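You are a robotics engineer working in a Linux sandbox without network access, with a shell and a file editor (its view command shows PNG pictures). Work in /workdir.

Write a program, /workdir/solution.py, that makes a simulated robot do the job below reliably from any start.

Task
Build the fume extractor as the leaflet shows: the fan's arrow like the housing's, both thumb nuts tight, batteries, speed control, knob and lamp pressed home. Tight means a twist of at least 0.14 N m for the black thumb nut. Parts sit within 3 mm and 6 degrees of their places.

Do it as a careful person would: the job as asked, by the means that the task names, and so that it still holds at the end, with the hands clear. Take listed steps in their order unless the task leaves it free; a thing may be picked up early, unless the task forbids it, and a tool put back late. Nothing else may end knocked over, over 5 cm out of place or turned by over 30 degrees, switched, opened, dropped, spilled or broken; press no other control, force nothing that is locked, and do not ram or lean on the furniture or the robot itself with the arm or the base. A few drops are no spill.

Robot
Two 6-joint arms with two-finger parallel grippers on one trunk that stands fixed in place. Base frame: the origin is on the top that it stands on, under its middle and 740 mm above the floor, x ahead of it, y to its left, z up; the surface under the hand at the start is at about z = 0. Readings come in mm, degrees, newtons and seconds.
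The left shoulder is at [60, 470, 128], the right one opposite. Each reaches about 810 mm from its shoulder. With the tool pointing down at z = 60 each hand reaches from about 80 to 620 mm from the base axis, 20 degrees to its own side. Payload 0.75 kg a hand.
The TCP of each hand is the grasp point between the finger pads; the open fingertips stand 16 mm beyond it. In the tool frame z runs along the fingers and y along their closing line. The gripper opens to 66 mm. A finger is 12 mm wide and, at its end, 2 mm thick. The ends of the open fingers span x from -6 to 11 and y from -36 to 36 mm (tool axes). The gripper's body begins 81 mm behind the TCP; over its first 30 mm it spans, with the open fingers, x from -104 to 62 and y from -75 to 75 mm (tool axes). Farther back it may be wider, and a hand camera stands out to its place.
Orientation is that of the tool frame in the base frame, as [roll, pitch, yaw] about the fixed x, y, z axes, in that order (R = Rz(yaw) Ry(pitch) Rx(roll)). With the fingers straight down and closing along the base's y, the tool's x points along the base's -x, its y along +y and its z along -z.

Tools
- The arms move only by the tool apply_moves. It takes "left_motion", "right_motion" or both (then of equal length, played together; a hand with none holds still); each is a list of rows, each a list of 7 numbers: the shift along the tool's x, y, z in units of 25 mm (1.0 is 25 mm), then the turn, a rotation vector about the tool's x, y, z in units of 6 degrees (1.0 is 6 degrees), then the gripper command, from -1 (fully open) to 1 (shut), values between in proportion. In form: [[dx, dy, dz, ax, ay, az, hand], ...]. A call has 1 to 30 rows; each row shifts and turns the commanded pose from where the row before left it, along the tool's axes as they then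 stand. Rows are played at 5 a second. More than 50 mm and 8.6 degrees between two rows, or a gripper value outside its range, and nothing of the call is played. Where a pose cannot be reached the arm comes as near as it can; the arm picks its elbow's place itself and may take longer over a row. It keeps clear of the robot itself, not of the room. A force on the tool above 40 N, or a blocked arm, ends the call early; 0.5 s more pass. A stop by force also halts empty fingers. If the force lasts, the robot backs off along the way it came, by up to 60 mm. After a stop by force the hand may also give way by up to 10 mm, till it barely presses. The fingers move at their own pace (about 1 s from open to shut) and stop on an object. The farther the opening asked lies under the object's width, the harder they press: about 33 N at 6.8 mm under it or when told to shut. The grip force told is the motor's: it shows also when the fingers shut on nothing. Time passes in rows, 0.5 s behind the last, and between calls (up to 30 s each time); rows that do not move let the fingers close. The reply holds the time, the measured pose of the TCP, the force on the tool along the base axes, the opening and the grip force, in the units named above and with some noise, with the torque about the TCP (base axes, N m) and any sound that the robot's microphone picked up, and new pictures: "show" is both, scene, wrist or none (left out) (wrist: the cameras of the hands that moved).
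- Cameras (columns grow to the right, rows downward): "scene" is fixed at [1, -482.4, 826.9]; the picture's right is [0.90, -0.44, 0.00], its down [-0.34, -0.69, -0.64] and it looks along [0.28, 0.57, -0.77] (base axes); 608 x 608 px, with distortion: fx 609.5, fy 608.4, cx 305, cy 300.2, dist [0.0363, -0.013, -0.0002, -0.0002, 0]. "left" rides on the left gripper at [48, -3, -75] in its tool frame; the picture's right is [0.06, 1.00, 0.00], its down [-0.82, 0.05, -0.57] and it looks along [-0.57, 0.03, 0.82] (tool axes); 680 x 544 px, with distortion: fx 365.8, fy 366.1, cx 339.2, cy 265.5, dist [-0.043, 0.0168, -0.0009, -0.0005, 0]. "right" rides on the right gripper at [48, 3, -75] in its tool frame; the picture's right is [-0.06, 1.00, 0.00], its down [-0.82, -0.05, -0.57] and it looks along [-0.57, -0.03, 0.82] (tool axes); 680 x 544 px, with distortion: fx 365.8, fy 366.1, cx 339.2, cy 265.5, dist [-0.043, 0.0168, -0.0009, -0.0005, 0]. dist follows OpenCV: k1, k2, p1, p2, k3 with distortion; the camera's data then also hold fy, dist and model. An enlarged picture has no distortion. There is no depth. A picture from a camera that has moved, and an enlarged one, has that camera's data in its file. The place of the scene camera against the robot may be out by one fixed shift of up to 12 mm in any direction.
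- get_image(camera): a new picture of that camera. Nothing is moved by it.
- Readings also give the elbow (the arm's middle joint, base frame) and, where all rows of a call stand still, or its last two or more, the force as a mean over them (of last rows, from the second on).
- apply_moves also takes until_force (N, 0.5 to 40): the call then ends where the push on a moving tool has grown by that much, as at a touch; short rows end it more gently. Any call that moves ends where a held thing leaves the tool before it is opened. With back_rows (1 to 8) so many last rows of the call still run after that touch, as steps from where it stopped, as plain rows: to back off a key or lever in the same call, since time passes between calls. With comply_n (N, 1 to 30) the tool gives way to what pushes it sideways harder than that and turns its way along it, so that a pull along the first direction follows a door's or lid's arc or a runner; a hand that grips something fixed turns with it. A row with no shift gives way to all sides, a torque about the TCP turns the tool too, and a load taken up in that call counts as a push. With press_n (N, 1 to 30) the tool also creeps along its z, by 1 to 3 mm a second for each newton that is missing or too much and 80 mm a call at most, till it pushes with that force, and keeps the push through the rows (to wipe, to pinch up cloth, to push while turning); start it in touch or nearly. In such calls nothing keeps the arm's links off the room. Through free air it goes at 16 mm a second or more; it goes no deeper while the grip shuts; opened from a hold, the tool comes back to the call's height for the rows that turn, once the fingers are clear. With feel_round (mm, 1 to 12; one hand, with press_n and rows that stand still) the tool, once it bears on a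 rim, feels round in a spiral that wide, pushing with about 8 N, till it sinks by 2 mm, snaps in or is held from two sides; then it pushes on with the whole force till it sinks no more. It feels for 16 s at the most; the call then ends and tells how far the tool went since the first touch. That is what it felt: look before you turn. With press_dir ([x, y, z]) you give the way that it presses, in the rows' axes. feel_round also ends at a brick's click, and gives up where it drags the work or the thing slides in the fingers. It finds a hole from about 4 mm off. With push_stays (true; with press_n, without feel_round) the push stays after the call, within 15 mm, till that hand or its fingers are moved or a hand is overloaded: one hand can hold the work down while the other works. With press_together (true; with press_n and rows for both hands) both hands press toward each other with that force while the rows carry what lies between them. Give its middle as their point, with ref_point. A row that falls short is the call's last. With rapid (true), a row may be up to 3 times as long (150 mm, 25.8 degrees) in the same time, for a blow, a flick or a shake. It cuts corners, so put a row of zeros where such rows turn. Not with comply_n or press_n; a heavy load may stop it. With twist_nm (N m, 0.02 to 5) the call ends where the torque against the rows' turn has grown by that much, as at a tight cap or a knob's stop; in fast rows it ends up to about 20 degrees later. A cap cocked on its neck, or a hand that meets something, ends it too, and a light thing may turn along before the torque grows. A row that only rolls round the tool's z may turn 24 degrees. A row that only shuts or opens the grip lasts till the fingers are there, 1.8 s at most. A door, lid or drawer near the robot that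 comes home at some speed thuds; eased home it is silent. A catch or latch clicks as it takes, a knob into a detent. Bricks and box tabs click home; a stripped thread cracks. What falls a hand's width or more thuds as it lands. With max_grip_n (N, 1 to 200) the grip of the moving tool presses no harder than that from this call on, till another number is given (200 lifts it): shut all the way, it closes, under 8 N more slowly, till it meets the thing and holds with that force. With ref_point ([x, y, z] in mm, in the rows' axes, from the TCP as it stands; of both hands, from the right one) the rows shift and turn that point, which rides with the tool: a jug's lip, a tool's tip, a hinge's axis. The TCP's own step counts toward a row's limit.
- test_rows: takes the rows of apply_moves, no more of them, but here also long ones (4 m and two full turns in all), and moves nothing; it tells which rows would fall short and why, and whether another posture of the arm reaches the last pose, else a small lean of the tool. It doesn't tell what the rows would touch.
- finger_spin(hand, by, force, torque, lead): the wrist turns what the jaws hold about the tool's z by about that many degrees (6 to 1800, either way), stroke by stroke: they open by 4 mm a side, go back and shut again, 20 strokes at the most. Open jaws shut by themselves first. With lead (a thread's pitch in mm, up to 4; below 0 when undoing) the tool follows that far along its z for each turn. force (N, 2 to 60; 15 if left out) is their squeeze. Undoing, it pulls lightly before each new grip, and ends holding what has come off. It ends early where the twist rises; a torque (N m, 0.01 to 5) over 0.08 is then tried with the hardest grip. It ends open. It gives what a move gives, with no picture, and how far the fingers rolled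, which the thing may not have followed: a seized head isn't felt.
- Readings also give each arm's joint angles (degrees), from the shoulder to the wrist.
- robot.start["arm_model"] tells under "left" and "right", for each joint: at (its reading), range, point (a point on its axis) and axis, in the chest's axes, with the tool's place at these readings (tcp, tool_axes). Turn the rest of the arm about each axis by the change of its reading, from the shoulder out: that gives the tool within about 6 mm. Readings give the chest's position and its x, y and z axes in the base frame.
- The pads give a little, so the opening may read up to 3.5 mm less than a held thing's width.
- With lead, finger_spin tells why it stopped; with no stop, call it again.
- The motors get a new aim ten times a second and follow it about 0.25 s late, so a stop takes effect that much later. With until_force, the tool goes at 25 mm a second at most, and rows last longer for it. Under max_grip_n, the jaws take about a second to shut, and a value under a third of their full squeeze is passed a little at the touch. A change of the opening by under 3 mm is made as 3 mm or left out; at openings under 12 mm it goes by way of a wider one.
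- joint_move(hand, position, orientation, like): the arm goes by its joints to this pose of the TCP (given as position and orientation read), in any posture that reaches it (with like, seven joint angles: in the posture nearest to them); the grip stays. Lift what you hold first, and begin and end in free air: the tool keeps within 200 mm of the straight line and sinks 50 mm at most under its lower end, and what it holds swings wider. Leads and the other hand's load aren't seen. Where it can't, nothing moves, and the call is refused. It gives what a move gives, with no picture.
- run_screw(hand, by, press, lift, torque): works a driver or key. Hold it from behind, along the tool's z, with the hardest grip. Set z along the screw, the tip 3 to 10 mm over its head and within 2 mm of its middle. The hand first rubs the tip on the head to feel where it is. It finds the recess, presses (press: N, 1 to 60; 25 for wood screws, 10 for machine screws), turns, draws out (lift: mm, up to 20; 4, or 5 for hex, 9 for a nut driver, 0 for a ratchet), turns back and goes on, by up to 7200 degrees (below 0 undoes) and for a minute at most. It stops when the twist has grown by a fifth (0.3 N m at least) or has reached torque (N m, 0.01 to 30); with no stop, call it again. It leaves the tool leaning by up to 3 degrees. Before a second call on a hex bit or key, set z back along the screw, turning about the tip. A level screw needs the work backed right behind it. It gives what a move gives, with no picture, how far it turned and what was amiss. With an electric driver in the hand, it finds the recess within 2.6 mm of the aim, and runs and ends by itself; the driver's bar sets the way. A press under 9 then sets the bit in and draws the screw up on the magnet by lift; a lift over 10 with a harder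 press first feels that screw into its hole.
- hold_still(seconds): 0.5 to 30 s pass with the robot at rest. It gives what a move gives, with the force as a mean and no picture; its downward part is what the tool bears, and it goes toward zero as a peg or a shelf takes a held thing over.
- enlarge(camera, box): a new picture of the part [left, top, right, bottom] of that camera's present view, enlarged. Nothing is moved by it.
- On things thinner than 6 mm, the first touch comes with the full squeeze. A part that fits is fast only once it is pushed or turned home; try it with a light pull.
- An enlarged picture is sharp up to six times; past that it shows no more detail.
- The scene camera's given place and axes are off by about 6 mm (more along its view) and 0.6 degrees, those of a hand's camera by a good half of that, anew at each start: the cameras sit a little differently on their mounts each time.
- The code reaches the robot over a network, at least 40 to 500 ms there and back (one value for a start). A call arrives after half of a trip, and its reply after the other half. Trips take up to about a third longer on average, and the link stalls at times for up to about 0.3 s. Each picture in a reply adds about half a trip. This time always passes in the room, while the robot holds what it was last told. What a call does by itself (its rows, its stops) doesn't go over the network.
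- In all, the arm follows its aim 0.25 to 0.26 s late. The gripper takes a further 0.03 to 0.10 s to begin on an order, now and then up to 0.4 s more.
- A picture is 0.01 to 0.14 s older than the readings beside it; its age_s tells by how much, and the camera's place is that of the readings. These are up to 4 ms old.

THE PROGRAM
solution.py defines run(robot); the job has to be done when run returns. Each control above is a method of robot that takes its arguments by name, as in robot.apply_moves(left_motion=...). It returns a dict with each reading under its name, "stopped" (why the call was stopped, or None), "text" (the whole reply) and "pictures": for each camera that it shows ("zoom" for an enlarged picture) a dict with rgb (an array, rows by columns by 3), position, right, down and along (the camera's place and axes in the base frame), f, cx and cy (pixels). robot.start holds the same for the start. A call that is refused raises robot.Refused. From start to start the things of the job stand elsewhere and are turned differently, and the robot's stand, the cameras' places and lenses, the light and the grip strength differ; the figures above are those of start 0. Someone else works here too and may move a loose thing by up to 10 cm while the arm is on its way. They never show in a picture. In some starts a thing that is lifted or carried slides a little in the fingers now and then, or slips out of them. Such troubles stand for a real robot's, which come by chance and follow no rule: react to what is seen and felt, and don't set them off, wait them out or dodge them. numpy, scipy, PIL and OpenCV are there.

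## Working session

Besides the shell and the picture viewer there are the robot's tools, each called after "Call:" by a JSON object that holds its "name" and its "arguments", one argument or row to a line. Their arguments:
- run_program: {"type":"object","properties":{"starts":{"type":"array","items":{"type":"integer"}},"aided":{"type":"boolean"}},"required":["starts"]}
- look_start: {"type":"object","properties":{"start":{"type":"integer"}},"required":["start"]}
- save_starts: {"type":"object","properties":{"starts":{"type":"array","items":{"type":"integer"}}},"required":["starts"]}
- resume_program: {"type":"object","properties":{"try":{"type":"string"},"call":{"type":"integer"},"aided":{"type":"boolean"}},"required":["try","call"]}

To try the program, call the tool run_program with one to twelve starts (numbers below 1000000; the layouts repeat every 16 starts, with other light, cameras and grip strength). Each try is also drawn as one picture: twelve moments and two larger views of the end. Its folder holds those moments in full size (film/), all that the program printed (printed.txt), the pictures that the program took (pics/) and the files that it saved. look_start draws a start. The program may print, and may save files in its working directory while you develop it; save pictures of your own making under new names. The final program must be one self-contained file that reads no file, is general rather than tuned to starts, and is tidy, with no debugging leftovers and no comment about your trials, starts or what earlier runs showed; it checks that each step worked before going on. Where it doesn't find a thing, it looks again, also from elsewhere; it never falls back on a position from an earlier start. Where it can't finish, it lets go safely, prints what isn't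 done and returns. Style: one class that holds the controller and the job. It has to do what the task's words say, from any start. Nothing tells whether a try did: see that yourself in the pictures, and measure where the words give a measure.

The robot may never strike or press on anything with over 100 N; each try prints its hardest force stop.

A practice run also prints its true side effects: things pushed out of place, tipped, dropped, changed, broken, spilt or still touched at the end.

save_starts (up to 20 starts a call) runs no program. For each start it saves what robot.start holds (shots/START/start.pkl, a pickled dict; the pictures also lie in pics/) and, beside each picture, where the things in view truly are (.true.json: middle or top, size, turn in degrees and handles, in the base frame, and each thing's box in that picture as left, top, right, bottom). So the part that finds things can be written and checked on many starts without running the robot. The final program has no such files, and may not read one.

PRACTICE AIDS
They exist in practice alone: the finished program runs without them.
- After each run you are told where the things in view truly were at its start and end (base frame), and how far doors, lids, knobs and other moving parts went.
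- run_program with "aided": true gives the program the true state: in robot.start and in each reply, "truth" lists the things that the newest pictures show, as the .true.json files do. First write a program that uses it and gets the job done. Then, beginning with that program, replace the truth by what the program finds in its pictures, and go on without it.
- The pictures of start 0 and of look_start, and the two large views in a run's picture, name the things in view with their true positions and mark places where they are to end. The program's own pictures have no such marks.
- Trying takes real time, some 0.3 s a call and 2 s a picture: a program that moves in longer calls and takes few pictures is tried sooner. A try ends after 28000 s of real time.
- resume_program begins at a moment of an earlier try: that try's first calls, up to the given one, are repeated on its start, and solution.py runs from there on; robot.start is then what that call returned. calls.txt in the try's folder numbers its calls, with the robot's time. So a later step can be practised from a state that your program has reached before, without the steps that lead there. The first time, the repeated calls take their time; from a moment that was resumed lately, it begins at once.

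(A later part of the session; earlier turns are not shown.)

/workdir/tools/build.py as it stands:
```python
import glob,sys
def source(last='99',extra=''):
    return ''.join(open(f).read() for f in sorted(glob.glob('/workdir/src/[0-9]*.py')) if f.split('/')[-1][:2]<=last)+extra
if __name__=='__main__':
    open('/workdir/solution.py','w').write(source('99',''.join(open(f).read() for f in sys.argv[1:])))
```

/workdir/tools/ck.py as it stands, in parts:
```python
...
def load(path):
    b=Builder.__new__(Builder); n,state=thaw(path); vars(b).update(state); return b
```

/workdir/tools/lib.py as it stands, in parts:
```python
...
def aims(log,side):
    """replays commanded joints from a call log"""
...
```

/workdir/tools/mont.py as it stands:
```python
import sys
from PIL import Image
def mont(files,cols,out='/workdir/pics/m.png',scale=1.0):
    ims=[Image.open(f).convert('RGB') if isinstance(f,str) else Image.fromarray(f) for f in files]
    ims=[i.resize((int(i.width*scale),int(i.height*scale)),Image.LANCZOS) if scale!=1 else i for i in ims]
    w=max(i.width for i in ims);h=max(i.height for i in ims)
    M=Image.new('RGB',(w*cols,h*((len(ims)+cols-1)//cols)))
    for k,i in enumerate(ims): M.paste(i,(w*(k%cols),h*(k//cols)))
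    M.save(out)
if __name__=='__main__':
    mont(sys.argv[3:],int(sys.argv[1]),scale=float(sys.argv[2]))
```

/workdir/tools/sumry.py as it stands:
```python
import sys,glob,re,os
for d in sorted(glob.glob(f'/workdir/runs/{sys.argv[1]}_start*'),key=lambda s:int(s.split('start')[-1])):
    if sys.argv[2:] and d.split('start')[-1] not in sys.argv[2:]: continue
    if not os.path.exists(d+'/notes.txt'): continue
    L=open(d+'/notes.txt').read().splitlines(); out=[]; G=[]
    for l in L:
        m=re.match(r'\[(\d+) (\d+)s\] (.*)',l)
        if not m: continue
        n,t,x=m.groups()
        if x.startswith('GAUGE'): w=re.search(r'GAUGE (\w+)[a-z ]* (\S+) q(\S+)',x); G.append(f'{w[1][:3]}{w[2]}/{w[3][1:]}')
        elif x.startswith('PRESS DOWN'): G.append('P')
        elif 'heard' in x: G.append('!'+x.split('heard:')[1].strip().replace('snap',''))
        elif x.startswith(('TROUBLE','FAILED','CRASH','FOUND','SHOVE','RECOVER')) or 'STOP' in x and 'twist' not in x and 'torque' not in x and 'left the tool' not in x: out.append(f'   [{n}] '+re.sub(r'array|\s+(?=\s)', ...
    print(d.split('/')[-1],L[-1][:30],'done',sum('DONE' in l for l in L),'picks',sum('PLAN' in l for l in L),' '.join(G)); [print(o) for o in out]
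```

Call:
{"name": "run_program", "arguments": {
  "starts": [3,14,0,11,4]
}}

```text
start 3: the program crashed; ended at 1011 s after 380 calls; force stops 1, the hardest at 55 N; side effects: none; picture: runs/016_start3/film.png
truly, at the start (base frame, mm): intake grille middle [278.0, 377.0, 59.0], turned -90.0 degrees; fleece filter middle [278.0, 332.0, 59.0], turned -90.0 degrees; pleated filter middle [278.0, 284.0, 59.0], turned -90.0 degrees; carbon filter middle [278.0, 232.0, 59.0], turned -90.0 degrees; extractor fan middle [147.0, 65.0, 40.0], turned -52.0 degrees; intake grille middle [393.0, 377.0, 59.0], turned -90.0 degrees; extractor lid middle [403.0, 257.0, 30.0], turned -90.0 degrees; black thumb nut middle [246.0, -164.0, 14.0], turned 91.0 degrees; slide-in battery middle [470.0, -9.0, 18.0], turned -11.0 degrees; black thumb nut middle [379.0, -238.0, 14.0], turned 142.0 degrees; slide-in battery middle [342.0, -333.0, 18.0], turned 165.0 degrees; speed control middle [138.0, -134.0, 13.0], turned -61.0 degrees; speed knob middle [457.0, -139.0, 16.0], turned -133.0 degrees; pilot lamp middle [225.0, -218.0, 16.0], turned -165.0 degrees; extractor housing middle [306.0, 22.0, 67.0], turned -90.0 degrees; extractor work board middle [338.0, 32.0, 13.0], turned -90.0 degrees
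truly, at the end (base frame, mm): intake grille middle [278.0, 377.0, 59.0], turned -90.0 degrees; fleece filter middle [278.0, 332.0, 59.0], turned -90.0 degrees; pleated filter middle [278.0, 284.0, 59.0], turned -90.0 degrees; carbon filter middle [278.0, 232.0, 59.0], turned -90.0 degrees; extractor fan middle [147.0, 65.0, 40.0], turned -52.0 degrees; intake grille middle [393.0, 377.0, 59.0], turned -90.0 degrees; extractor lid middle [333.0, 22.0, 118.0], turned -91.0 degrees; black thumb nut middle [246.0, -164.0, 14.0], turned 91.0 degrees; slide-in battery middle [470.0, -9.0, 18.0], turned -12.0 degrees; black thumb nut middle [378.0, 22.0, 120.0], turned 103.0 degrees; slide-in battery middle [342.0, -333.0, 18.0], turned 165.0 degrees; speed control middle [138.0, -134.0, 13.0], turned -61.0 degrees; speed knob middle [457.0, -139.0, 16.0], turned -133.0 degrees; pilot lamp middle [226.0, -219.0, 16.0], turned -165.0 degrees; extractor housing middle [305.0, 22.0, 70.0], turned -90.0 degrees; extractor work board middle [338.0, 32.0, 13.0], turned -90.0 degrees
thumb nut: the thumb nut is not on its stud
thumb nut: the thumb nut is not in its seat
thumb nut: the thumb nut is not in its seat
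Traceback (most recent call last):
  File "solution.py", line 2264, in run
    for step in (6, 7, 8): b.persist(b.advance, step, 3)
                           ~~~~~~~~~^^^^^^^^^^^^^^^^^^^^
  File "solution.py", line 2103, in persist
    raise Trouble(f"the {STEPS[step][0].name} could not be fitted")
<run_path>.Trouble: the thumb nut could not be fitted

start 14: the program crashed; ended at 5 s after 3 calls; force stops 0; side effects: none; picture: runs/016_start14/film.png
truly, at the start (base frame, mm): intake grille middle [278.0, 377.0, 59.0], turned -90.0 degrees; fleece filter middle [278.0, 332.0, 59.0], turned -90.0 degrees; pleated filter middle [278.0, 284.0, 59.0], turned -90.0 degrees; carbon filter middle [278.0, 232.0, 59.0], turned -90.0 degrees; extractor fan middle [178.0, 326.0, 40.0], turned 1.0 degrees; intake grille middle [393.0, 377.0, 59.0], turned -90.0 degrees; extractor lid middle [403.0, 257.0, 30.0], turned -90.0 degrees; black thumb nut middle [96.0, -9.0, 6.0], turned -46.0 degrees; slide-in battery middle [451.0, -60.0, 18.0], turned 7.0 degrees; black thumb nut middle [372.0, -268.0, 14.0], turned 111.0 degrees; slide-in battery middle [339.0, -338.0, 18.0], turned -118.0 degrees; speed knob middle [436.0, -156.0, 16.0], turned 72.0 degrees; pilot lamp middle [237.0, -223.0, 16.0], turned 152.0 degrees; extractor housing middle [306.0, 22.0, 67.0], turned -90.0 degrees; extractor work board middle [338.0, 32.0, 13.0], turned -90.0 degrees; leaflet middle [608.0, 32.0, 133.0], turned -90.0 degrees
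truly, at the end (base frame, mm): intake grille middle [278.0, 377.0, 59.0], turned -90.0 degrees; fleece filter middle [278.0, 332.0, 59.0], turned -90.0 degrees; pleated filter middle [278.0, 284.0, 59.0], turned -90.0 degrees; carbon filter middle [278.0, 232.0, 59.0], turned -90.0 degrees; extractor fan middle [178.0, 326.0, 40.0], turned 1.0 degrees; intake grille middle [393.0, 377.0, 59.0], turned -90.0 degrees; extractor lid middle [403.0, 257.0, 30.0], turned -90.0 degrees; black thumb nut middle [96.0, -9.0, 6.0], turned -46.0 degrees; slide-in battery middle [451.0, -60.0, 18.0], turned 7.0 degrees; black thumb nut middle [372.0, -268.0, 14.0], turned 111.0 degrees; slide-in battery middle [339.0, -338.0, 18.0], turned -118.0 degrees; speed knob middle [436.0, -156.0, 16.0], turned 72.0 degrees; pilot lamp middle [237.0, -223.0, 16.0], turned 152.0 degrees; extractor housing middle [306.0, 22.0, 67.0], turned -90.0 degrees; extractor work board middle [338.0, 32.0, 13.0], turned -90.0 degrees; leaflet middle [608.0, 32.0, 133.0], turned -90.0 degrees
Traceback (most recent call last):
  File "solution.py", line 2261, in run
    b.inventory(b.survey())
                ~~~~~~~~^^
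  File "solution.py", line 1474, in survey
    first.append(self.look_at(np.array([-30.0, 0, 30]), first, arms=[arm], distance=(280, 380),
                 ~~~~~~~~~~~~^^^^^^^^^^^^^^^^^^^^^^^^^^^^^^^^^^^^^^^^^^^^^^^^^^^^^^^^^^^^^^^^^^
  File "solution.py", line 1419, in look_at
    self.travel(self.use(arm), q)
    ~~~~~~~~~~~^^^^^^^^^^^^^^^^^^
  File "solution.py", line 1314, in travel
    for path, pace in zip(self.route(arm, start, goal), (speed, 18.0)):
                          ~~~~~~~~~~^^^^^^^^^^^^^^^^^^
  File "solution.py", line 1307, in route
    raise Trouble("there is no free way for the arm")
<run_path>.Trouble: there is no free way for the arm

start 0: the program crashed; ended at 824 s after 288 calls; force stops 0; side effects: none; picture: runs/016_start0/film.png
truly, at the start (base frame, mm): intake grille middle [278.0, 377.0, 59.0], turned -90.0 degrees; fleece filter middle [278.0, 332.0, 59.0], turned -90.0 degrees; pleated filter middle [278.0, 284.0, 59.0], turned -90.0 degrees; carbon filter middle [278.0, 232.0, 59.0], turned -90.0 degrees; extractor fan middle [278.0, 174.0, 52.0], turned -90.0 degrees; intake grille middle [393.0, 377.0, 59.0], turned -90.0 degrees; extractor lid middle [419.0, 277.0, 30.0], turned 78.0 degrees; black thumb nut middle [292.0, -301.0, 14.0], turned 22.0 degrees; slide-in battery middle [387.0, 151.0, 18.0], turned 177.0 degrees; black thumb nut middle [190.0, -22.0, 8.0], turned 100.0 degrees; slide-in battery middle [227.0, -242.0, 18.0], turned 76.0 degrees; speed control middle [152.0, -149.0, 13.0], turned -21.0 degrees; speed knob middle [350.0, -95.0, 16.0], turned 16.0 degrees; pilot lamp middle [220.0, -297.0, 16.0], turned -55.0 degrees; extractor housing middle [306.0, 22.0, 67.0], turned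 -90.0 degrees; extractor work board middle [338.0, 32.0, 13.0], turned -90.0 degrees
truly, at the end (base frame, mm): intake grille middle [278.0, 377.0, 59.0], turned -90.0 degrees; fleece filter middle [278.0, 332.0, 59.0], turned -90.0 degrees; pleated filter middle [278.0, 284.0, 59.0], turned -90.0 degrees; carbon filter middle [278.0, 232.0, 59.0], turned -90.0 degrees; extractor fan middle [278.0, 174.0, 52.0], turned -90.0 degrees; intake grille middle [393.0, 377.0, 59.0], turned -90.0 degrees; extractor lid middle [349.0, 12.0, 126.0], turned 127.0 degrees; black thumb nut middle [349.0, 24.0, 14.0], turned -167.0 degrees; slide-in battery middle [393.0, 121.0, 18.0], turned -177.0 degrees; black thumb nut middle [385.0, 39.0, 134.0], turned 61.0 degrees; speed control middle [152.0, -149.0, 13.0], turned -21.0 degrees; speed knob middle [363.0, -102.0, 16.0], turned -4.0 degrees; extractor housing middle [330.0, -2.0, 76.0], turned -53.0 degrees; extractor work board middle [338.0, 32.0, 13.0], turned -90.0 degrees; leaflet middle [611.0, -8.0, 133.0], turned -93.0 degrees
thumb nut: the thumb nut is not on its stud
thumb nut: the thumb nut is not in its seat
thumb nut: the thumb nut slipped out of the fingers
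Traceback (most recent call last):
  File "solution.py", line 2264, in run
    for step in (6, 7, 8): b.persist(b.advance, step, 3)
                           ~~~~~~~~~^^^^^^^^^^^^^^^^^^^^
  File "solution.py", line 2103, in persist
    raise Trouble(f"the {STEPS[step][0].name} could not be fitted")
<run_path>.Trouble: the thumb nut could not be fitted

start 11: the program ran to its end; ended at 849 s after 363 calls; force stops 0; side effects: none; picture: runs/016_start11/film.png
truly, at the start (base frame, mm): intake grille middle [278.0, 377.0, 59.0], turned -90.0 degrees; fleece filter middle [278.0, 332.0, 59.0], turned -90.0 degrees; pleated filter middle [278.0, 284.0, 59.0], turned -90.0 degrees; carbon filter middle [278.0, 232.0, 59.0], turned -90.0 degrees; extractor fan middle [200.0, 155.0, 48.0], turned 179.0 degrees; intake grille middle [393.0, 377.0, 59.0], turned -90.0 degrees; extractor lid middle [422.0, 274.0, 30.0], turned -91.0 degrees; black thumb nut middle [444.0, -242.0, 14.0], turned -104.0 degrees; slide-in battery middle [417.0, 100.0, 18.0], turned 42.0 degrees; black thumb nut middle [191.0, -186.0, 10.0], turned -125.0 degrees; slide-in battery middle [373.0, -238.0, 18.0], turned 169.0 degrees; speed control middle [311.0, -289.0, 21.0], turned -58.0 degrees; speed knob middle [429.0, -129.0, 16.0], turned -36.0 degrees; pilot lamp middle [139.0, -266.0, 8.0], turned -10.0 degrees; blue work t-shirt middle [351.0, -477.0, 44.0], its own corners (two of the hem, then the upper outer ends) [[342.0, -383.0, 3.0], [370.0, -488.0, 2.0], [221.0, -396.0, 12.0], [410.0, -408.0, 1.0]], the middle of its top edge [318.0, -587.0, 5.0], 12% lying open; extractor housing middle [306.0, 22.0, 67.0], turned -90.0 degrees
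truly, at the end (base frame, mm): intake grille middle [278.0, 377.0, 59.0], turned -90.0 degrees; fleece filter middle [278.0, 332.0, 59.0], turned -90.0 degrees; pleated filter middle [278.0, 284.0, 59.0], turned -90.0 degrees; carbon filter middle [278.0, 232.0, 59.0], turned -90.0 degrees; extractor fan middle [200.0, 155.0, 48.0], turned 179.0 degrees; intake grille middle [393.0, 377.0, 59.0], turned -90.0 degrees; extractor lid middle [333.0, 22.0, 116.0], turned -90.0 degrees; black thumb nut middle [377.0, 22.0, 120.0], turned -114.0 degrees; slide-in battery middle [418.0, 100.0, 18.0], turned 43.0 degrees; black thumb nut middle [288.0, 23.0, 120.0], turned 4.0 degrees; slide-in battery middle [373.0, -238.0, 18.0], turned 169.0 degrees; speed control middle [311.0, -289.0, 21.0], turned -58.0 degrees; speed knob middle [429.0, -129.0, 16.0], turned -36.0 degrees; pilot lamp middle [139.0, -266.0, 8.0], turned -10.0 degrees; blue work t-shirt middle [351.0, -477.0, 44.0], its own corners (two of the hem, then the upper outer ends) [[342.0, -383.0, 3.0], [370.0, -488.0, 2.0], [221.0, -396.0, 12.0], [410.0, -408.0, 1.0]], the middle of its top edge [318.0, -587.0, 5.0], 12% lying open

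start 4: the program ran to its end; ended at 1007 s after 408 calls; force stops 0; side effects: none; picture: runs/016_start4/film.png
truly, at the start (base frame, mm): intake grille middle [278.0, 377.0, 59.0], turned -90.0 degrees; fleece filter middle [278.0, 332.0, 59.0], turned -90.0 degrees; pleated filter middle [278.0, 284.0, 59.0], turned -90.0 degrees; carbon filter middle [278.0, 232.0, 59.0], turned -90.0 degrees; extractor fan middle [125.0, 178.0, 13.0], turned -5.0 degrees; intake grille middle [393.0, 377.0, 59.0], turned -90.0 degrees; extractor lid middle [403.0, 257.0, 30.0], turned -90.0 degrees; black thumb nut middle [209.0, -157.0, 14.0], turned 21.0 degrees; slide-in battery middle [451.0, 87.0, 18.0], turned 5.0 degrees; black thumb nut middle [378.0, -305.0, 14.0], turned 83.0 degrees; slide-in battery middle [157.0, -113.0, 10.0], turned 93.0 degrees; speed control middle [129.0, -42.0, 13.0], turned 102.0 degrees; speed knob middle [452.0, -33.0, 16.0], turned 31.0 degrees; pilot lamp middle [320.0, -337.0, 16.0], turned 30.0 degrees; extractor housing middle [306.0, 22.0, 67.0], turned -90.0 degrees; extractor work board middle [338.0, 32.0, 13.0], turned -90.0 degrees
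truly, at the end (base frame, mm): intake grille middle [278.0, 377.0, 59.0], turned -90.0 degrees; fleece filter middle [278.0, 332.0, 59.0], turned -90.0 degrees; pleated filter middle [278.0, 284.0, 59.0], turned -90.0 degrees; carbon filter middle [278.0, 232.0, 59.0], turned -90.0 degrees; extractor fan middle [125.0, 178.0, 13.0], turned -5.0 degrees; intake grille middle [393.0, 377.0, 59.0], turned -90.0 degrees; extractor lid middle [334.0, 21.0, 116.0], turned -92.0 degrees; black thumb nut middle [289.0, 24.0, 120.0], turned -62.0 degrees; slide-in battery middle [452.0, 87.0, 18.0], turned 4.0 degrees; slide-in battery middle [157.0, -113.0, 10.0], turned 93.0 degrees; speed control middle [129.0, -42.0, 13.0], turned 102.0 degrees; speed knob middle [452.0, -33.0, 16.0], turned 31.0 degrees; pilot lamp middle [319.0, -335.0, 16.0], turned 109.0 degrees; blue work t-shirt middle [351.0, -477.0, 44.0], its own corners (two of the hem, then the upper outer ends) [[343.0, -383.0, 3.0], [370.0, -488.0, 2.0], [222.0, -396.0, 12.0], [410.0, -408.0, 1.0]], the middle of its top edge [319.0, -587.0, 5.0], 12% lying open
thumb nut: the thumb nut is not in its seat
```

```bash
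cd /workdir; python3 tools/sumry.py 016 | cut -c1-200; grep -A60 OVERTORQUE runs/016_start11/notes.txt | grep -E "stroke|heard|STOP" | cut -c1-150; grep cpu runs/016*/notes.txt; echo; grep -E "stroke|STOP|GAUGE|TROUBLE|settle|opening" runs/016_start0/notes.txt | sed -n '/GAUGE thumb/,$p' | head -34 | cut -c1-165
```

```text
016_start0 [288 824s] cpu 205 MB 523 done 1 picks 4 lid0.7/.75 thu4.1/.84 !thud
   [141] TROUBLE in advance Lost('the thumb nut is not on its stud') ['advance', 'tighten']
   [144] RECOVER thumb nut (([ 44.3, -0.2, 124.1]), ([-0., -0., 1.]))
   [161] FOUND thumb nut (([30.1, 66.3, 14.1]), ([-0.01, 1. , -0.07]))
   [198] TROUBLE in gauge Lost('the thumb nut is not in its seat') ['gauge']
   [198] RECOVER thumb nut (([ 42. , -2.2, 123.6]), ([0. , 0.01, 1. ]))
   [277] FOUND thumb nut (([-35. , -1. , 125.1]), ([ 0.04, -0.01, 1. ]))
   [288] TROUBLE in advance Lost('the thumb nut slipped out of the fingers') ['bring', 'travel', 'follow', 'send']
   [288] CRASH Traceback (most recent call last):
016_start3 [380 1011s] cpu 221 MB 527 done 1 picks 2 lid0.6/.78 thu4.5/.70 thu0.9/.89 thu-0.4/.80
   [164] TROUBLE in advance Lost('the thumb nut is not on its stud') ['advance', 'tighten']
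   [167] RECOVER thumb nut (([ 44.7, -0.3, 124.5]), ([ 0., -0., 1.]))
   [172]  STOP apply_moves stopped in row 10 (left hand): the force on the tool passed its limit at 55 N (the readings are from after the stop); the commanded pose is now the meas
   [172] TROUBLE in examine Trouble('the arm was stopped on its way') ['examine', 'look_at', 'travel']
   [284] FOUND thumb nut (([ 46.3, -1.6, 120.3]), ([ 0., -0., 1.]))
   [337] TROUBLE in gauge Lost('the thumb nut is not in its seat') ['gauge']
   [337] RECOVER thumb nut (([ 45.9, -1.1, 120.9]), ([-0., 0., 1.]))
   [350] FOUND thumb nut (([ 44.2, -0.9, 119.4]), ([0.01, 0. , 1. ]))
   [380] TROUBLE in gauge Lost('the thumb nut is not in its seat') ['gauge']
   [380] CRASH Traceback (most recent call last):
016_start4 [408 1007s] cpu 99 MB 549 done 3 picks 3 lid0.6/.75 thu4.0/.81 thu-0.3/.78 thu4.5/.78 thu-0.2/.87 thu-0.0/.79
   [330] TROUBLE in gauge Lost('the thumb nut is not in its seat') ['gauge']
   [330] RECOVER thumb nut (([-43.8, 0.4, 124.5]), ([-0., 0., 1.]))
   [335] FOUND thumb nut (([-44.8, 0.5, 120.1]), ([0., 0., 1.]))
016_start11 [363 849s] cpu 85 MB 510 done 3 picks 3 lid0.6/.78 thu4.6/.84 thu0.1/.84 thu5.0/.71 thu0.3/.89
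016_start14 [3 5s] cpu 4 MB 243 done 0 picks 0 
   [3] CRASH Traceback (most recent call last):
[326 802s]   stroke to -104.0 False got -101.6 off [-0.18 -1.3   1.4 ] T [-0.08, -0.11, 0.1] F [-5.9 12.3 -3.3] w 38.1 0.0
[327 804s]   stroke to -100.0 False got -97.6 off [ 1.3  -0.3   0.06] T [-0.15, -0.01, 0.11] F [-7.7 11.4 -3. ] w 38.1 0.0
[328 805s]   stroke to -96.0 False got -93.6 off [-0.39 -1.65 -0.22] T [-0.1, -0.02, 0.11] F [-6.7 12.5 -3.1] w 38.1 0.0
[330 808s]   stroke to -94.0 False got -91.9 off [-1.24 -0.97 -0.65] T [0.14, 0.16, 0.16] F [  5.9 -14.8   1.7] w 21.0 12.3
[331 809s]   stroke to -92.0 False got -89.8 off [-1.1  -0.86 -0.52] T [0.01, 0.05, 0.24] F [-5.5  8.7  0. ] w 21.0 12.6
[332 810s]   stroke to -88.0 False got -85.6 off [-0.7  -0.65 -0.33] T [-0.1, 0.01, 0.21] F [-8.3 13.1  0.3] w 21.3 13.4
[333 812s]   stroke to -76.0 False got -73.8 off [-0.89 -0.55 -0.35] T [-0.08, 0.03, 0.14] F [-6.7 14.1  0.4] w 21.0 12.3
[339 819s]   stroke to -74.0 False got -71.7 off [ 0.3  -0.38 -0.01] T [-0.2, -0.07, 0.16] F [-6.8 12.2  0.1] w 20.7 25.7
[340 820s]   stroke to -72.0 False got -69.7 off [ 0.21 -0.42 -0.12] T [-0.09, -0.01, 0.15] F [-6.6 11.   0.2] w 20.4 25.6
[341 821s]   stroke to -68.0 False got -66.1 off [-0.19 -0.35 -0.03] T [-0.01, 0.07, 0.24] F [-5.1  9.2  0. ] w 20.1 24.6
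[342 823s]   stroke to -56.0 False got -54.0 off [ 0.21 -0.66 -0.11] T [-0.02, -0.12, 0.34] F [-3.6  8.6 -0.1] w 20.7 26.0
[348 829s]   stroke to -54.0 False got -51.8 off [-0.04 -0.62  0.29] T [-0.24, -0.04, 0.36] F [-6.5 12.7  0.6] w 20.7 32.9
[349 830s]   stroke to -52.0 False got -50.1 off [ 0.32 -0.44  0.4 ] T [0.15, 0.13, 0.39] F [  6.  -10.8  -0.2] w 20.7 33.5
[350 832s]   stroke to -48.0 False got -46.0 off [ 0.46 -0.31  0.37] T [-0.24, 0.0, 0.33] F [-6.3 12.8 -1. ] w 20.7 33.3
[351 834s]   stroke to -36.0 False got -33.6 off [ 0.55 -0.43  0.38] T [-0.03, -0.1, 0.15] F [-3.7  8.2 -0.3] w 20.4 32.9
runs/016_start0/notes.txt:[288 824s] cpu 205 MB 523
runs/016_start11/notes.txt:[363 849s] cpu 85 MB 510
runs/016_start14/notes.txt:[3 5s] cpu 4 MB 243
runs/016_start3/notes.txt:[380 1011s] cpu 221 MB 527
runs/016_start4/notes.txt:[408 1007s] cpu 99 MB 549

[89 210s] GAUGE thumb nut 4.1 q0.84 [ 0.08 -0.5   4.1   0.07 -0.27 -0.  ]
[93 217s]   settle from [ 0.87  1.03  6.12 -0.02 -0.25  0.08] to [-0.41 -0.27  0.32 -0.07 -0.17  0.02]
[94 219s]   settle from [ 0.1  -0.17 -0.26 -0.3  -0.12  0.21] to [ 0.1  -0.17 -0.26 -0.3  -0.12  0.21]
[95 221s]   opening 0 20.6 moved [ 0.5   1.21  2.69  0.14  0.02 -0.02]
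[96 234s]   stroke to 108.0 False got 106.2 off [-0.72  0.68  1.44] T [0.0, -0.01, 0.13] F [ 1.7 -1.   1.6] w 20.3 24.6
[97 235s]   opening 38.0 38.3 moved [ 0.71 -0.9  -0.3  -0.16 -0.16 -0.1 ]
[98 244s]   stroke to -108.0 False got -109.4 off [0.69 0.46 0.48] T [0.07, 0.11, -0.1] F [ 4.4 -7.6  0.3] w 38.3 0.1
[98 244s]   settle from [0.69 0.46 0.48 0.18 0.39 0.28] to [0.69 0.46 0.48 0.18 0.39 0.28]
[99 246s]   opening 0 20.3 moved [-1.01 -0.5  -0.19 -0.14 -0.02  0.01]
[100 258s]   stroke to 108.0 False got 106.0 off [ 1.37  0.63 -0.35] T [-0.06, -0.04, 0.12] F [ 4.5 -5.9  3.2] w 20.3 25.8
[101 259s]   opening 38.0 38.0 moved [ 0.18 -0.62 -3.69 -0.29 -0.09 -0.06]
[102 268s]   stroke to -108.0 False got -109.0 off [ 1.28 -0.35  0.1 ] T [-0.16, -0.01, -0.09] F [ 2.  -1.9 -3.1] w 38.3 0.1
[105 271s]   settle from [ 1.28 -0.35  0.1   0.09  0.44 -0.03] to [ 2.05 -1.31  0.63 -0.04 -0.23  0.06]
[106 272s]   opening 0 20.3 moved [-1.31  1.1   0.28  0.48  0.15 -0.1 ]
[107 281s]   stroke to 108.0 False got 105.9 off [1.1  0.09 0.15] T [0.22, 0.12, 0.14] F [ 10.9 -14.6   6.7] w 20.3 25.0
[108 282s]   opening 38.0 38.3 moved [ 0.01 -2.1  -0.17 -0.48 -0.17 -0.3 ]
[109 291s]   stroke to -108.0 False got -109.1 off [ 1.48 -1.98  3.09] T [-0.05, -0.09, -0.08] F [ 3.8 -6.  -1.9] w 38.3 0.1
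[112 294s]   settle from [ 1.48 -1.98  3.09 -0.14  0.11 -0.05] to [ 0.41 -2.08  6.77 -0.46 -0.31 -0.15]
[113 296s]   opening 0 20.3 moved [-0.4   0.6   0.41  0.11  0.16 -0.2 ]
[114 307s]   stroke to 108.0 False got 105.8 off [2.41 0.08 6.05] T [0.22, 0.13, 0.14] F [  9.8 -12.7   8.1] w 20.3 26.0
[115 308s]   opening 38.0 38.3 moved [-0.39 -1.8  -1.18 -0.2  -0.07 -0.4 ]
[116 317s]   stroke to -108.0 False got -109.1 off [ 3.12 -2.76  3.03] T [0.01, -0.08, -0.08] F [  6.1 -10.8   0.1] w 38.3 0.1
[119 320s]   settle from [ 3.12 -2.76  3.03 -0.42  0.06  0.04] to [ 2.38 -3.21  4.5  -0.65 -0.26 -0.05]
[120 322s]   opening 0 20.3 moved [-1.11  1.7   1.59  0.33  0.28  0.39]
[121 332s]   stroke to 108.0 False got 105.8 off [ 1.68 -0.58  5.36] T [0.1, 0.25, 0.13] F [ 4.  -4.8  2.8] w 20.3 25.3
[122 333s]   opening 38.0 38.3 moved [ 0.11 -0.79  0.1  -0.07 -0.13 -0.3 ]
[123 344s]   stroke to -108.0 False got -109.2 off [ 2.63 -3.62  7.68] T [0.11, 0.09, -0.08] F [ 5.  -7.9  0.8] w 38.3 0.0
[126 346s]   settle from [ 2.63 -3.62  7.68 -0.42 -0.3  -0.  ] to [ 3.35 -3.58  5.67 -0.43 -0.45  0.  ]
[127 348s]   opening 0 20.0 moved [-3.12 -0.09  1.59  0.2   0.1  -0.3 ]
[128 354s]   stroke to 108.0 False got 106.0 off [ 2.42 -1.13  5.77] T [0.23, 0.21, 0.13] F [  8.7 -11.6   6.3] w 20.3 25.9
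[129 355s]   opening 38.0 38.3 moved [ 0.21 -1.7  -0.08 -0.39 -0.14 -0.4 ]
[130 366s]   stroke to -108.0 False got -109.4 off [ 5.48 -4.23  6.88] T [0.15, -0.01, -0.07] F [ 12.4 -19.2   3.2] w 38.3 0.1
[133 368s]   settle from [ 5.48 -4.23  6.88 -0.68 -0.63  0.31] to [ 4.02 -5.15  6.6  -0.87 -0.59  0.21]
[134 370s]   opening 0 20.3 moved [-1.41  1.19  1.02  0.15  0.38 -0.  ]
```

```bash
cd /workdir; cat > /tmp/a.py <<'E'
exec(open('/workdir/tools/lib.py').read())
for run,lo,hi,side in (('016_start0',88,136,None),('016_start11',85,130,None),('016_start4',85,130,None),('016_start3',85,160,None)):
    log=pickle.load(open(f'/workdir/runs/{run}/log.pkl','rb')); print(run)
    idx=[i for i,(n,k,r) in enumerate(log) if 'twist_nm' in k]; side=[s for s in ('left','right') if s+'_motion' in log[idx[0]][1]][0]
    A=aims(log[:idx[min(len(idx)-1,9)]+1],side); A=[(a,p) for a,p in zip(A[1:],A) if 'twist_nm' in a.k]
    for a,p in A[::1 if run=='016_start0' else 3]:
        print(side[0],round(a.t-p.t,1),a.read.round(0),'aim-read',(a.aim-a.read).round(2),[l[:90] for l in a.r['text'].split('\n') if not l.startswith(('clock','left','right','chest','stops so'))])
E
python3 /tmp/a.py
```

```text
016_start0
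l 12.9 [-56.  44.  39.   3.  97. 106.] aim-read [-0.11 -1.83  0.87 -0.22 -0.87  0.25] []
l 9.3 [ -55.   45.   39.    2.   97. -109.] aim-read [ 0.28 -2.7   1.16 -0.05 -1.05 -0.16] []
l 12.1 [-56.  46.  37.   3.  98. 106.] aim-read [-0.23 -3.    2.68 -0.36 -2.    0.38] []
l 9.4 [ -55.   45.   38.    2.   97. -109.] aim-read [ 0.24 -3.03  1.69  0.04 -1.21 -0.49] []
l 8.5 [-56.  46.  37.   3.  98. 106.] aim-read [-0.33 -3.25  2.86 -0.41 -2.06  0.47] []
l 9.3 [ -55.   45.   37.    2.   98. -109.] aim-read [ 0.35 -3.56  2.87 -0.05 -1.77 -0.4 ] []
l 11.0 [-56.  45.  38.   3.  97. 106.] aim-read [-0.38 -2.52  2.4  -0.31 -1.52  0.57] []
l 9.7 [ -55.   46.   37.    2.   98. -109.] aim-read [ 0.26 -4.07  3.55  0.07 -1.92 -0.43] []
l 10.5 [-56.  45.  38.   3.  98. 106.] aim-read [-0.32 -3.17  3.12 -0.3  -2.11  0.52] []
l 10.6 [ -55.   46.   36.    2.   98. -109.] aim-read [ 0.44 -4.5   4.9  -0.22 -2.93 -0.31] []
016_start11
l 6.4 [-55.  45.  38.   1.  98. 110.] aim-read [-0.05 -2.1   0.84 -0.05 -0.72  0.59] []
l 7.3 [ -54.   44.   39.    0.   97. -105.] aim-read [ 0.33 -1.78 -0.55  0.04  0.28 -0.14] []
l 6.5 [-55.  45.  39.   1.  97. 110.] aim-read [-0.28 -1.56 -0.41 -0.07  0.28  0.56] []
l 7.3 [ -54.   44.   39.    1.   98. -105.] aim-read [ 0.38 -1.58 -0.84 -0.16  0.08 -0.01] []
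016_start4
l 10.2 [-55.  47.  36.   3. 100. 109.] aim-read [-0.09 -1.19 -0.7  -0.11  0.38  0.33] []
l 9.7 [ -54.   46.   36.    3.  100. -106.] aim-read [ 0.24 -1.68 -1.05 -0.05  0.55 -0.42] []
l 6.3 [-55.  47.  35.   3. 101. 109.] aim-read [-0.5  -1.65  0.14 -0.41 -0.28  0.17] []
l 10.0 [ -54.   47.   34.    3.  101. -105.] aim-read [ 0.28 -2.74  1.41 -0.13 -0.91 -0.63] []
016_start3
l 10.2 [-54.  42.  42.  -3.  95. 106.] aim-read [-0.27 -1.35 -0.38 -0.21  0.07  0.68] []
l 8.0 [ -53.   43.   41.   -3.   95. -109.] aim-read [ 0.32 -2.54  0.73 -0.14 -0.21 -0.47] []
l 6.2 [-54.  43.  41.  -3.  96. 107.] aim-read [-0.53 -2.36  1.56 -0.11 -1.23  0.37] []
l 10.0 [ -53.   44.   39.   -3.   96. -109.] aim-read [ 0.3  -3.72  3.23 -0.25 -1.65 -0.5 ] []
```

```bash
cd /workdir && ls && wc -l src/*.py
```

```text
dev
pics
runs
shots
solution.py
src
start0
tools
    80 src/10_maths.py
   129 src/20_solids.py
   207 src/30_models.py
   225 src/40_vision.py
   272 src/45_finding.py
   140 src/50_arm.py
    48 src/55_room.py
   226 src/60_motion.py
   151 src/70_looking.py
    82 src/75_inventory.py
    90 src/80_planning.py
   118 src/85_handling.py
    89 src/86_sliding.py
   148 src/87_fitting.py
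   123 src/90_job.py
     4 src/99_end.py
  2132 total
```

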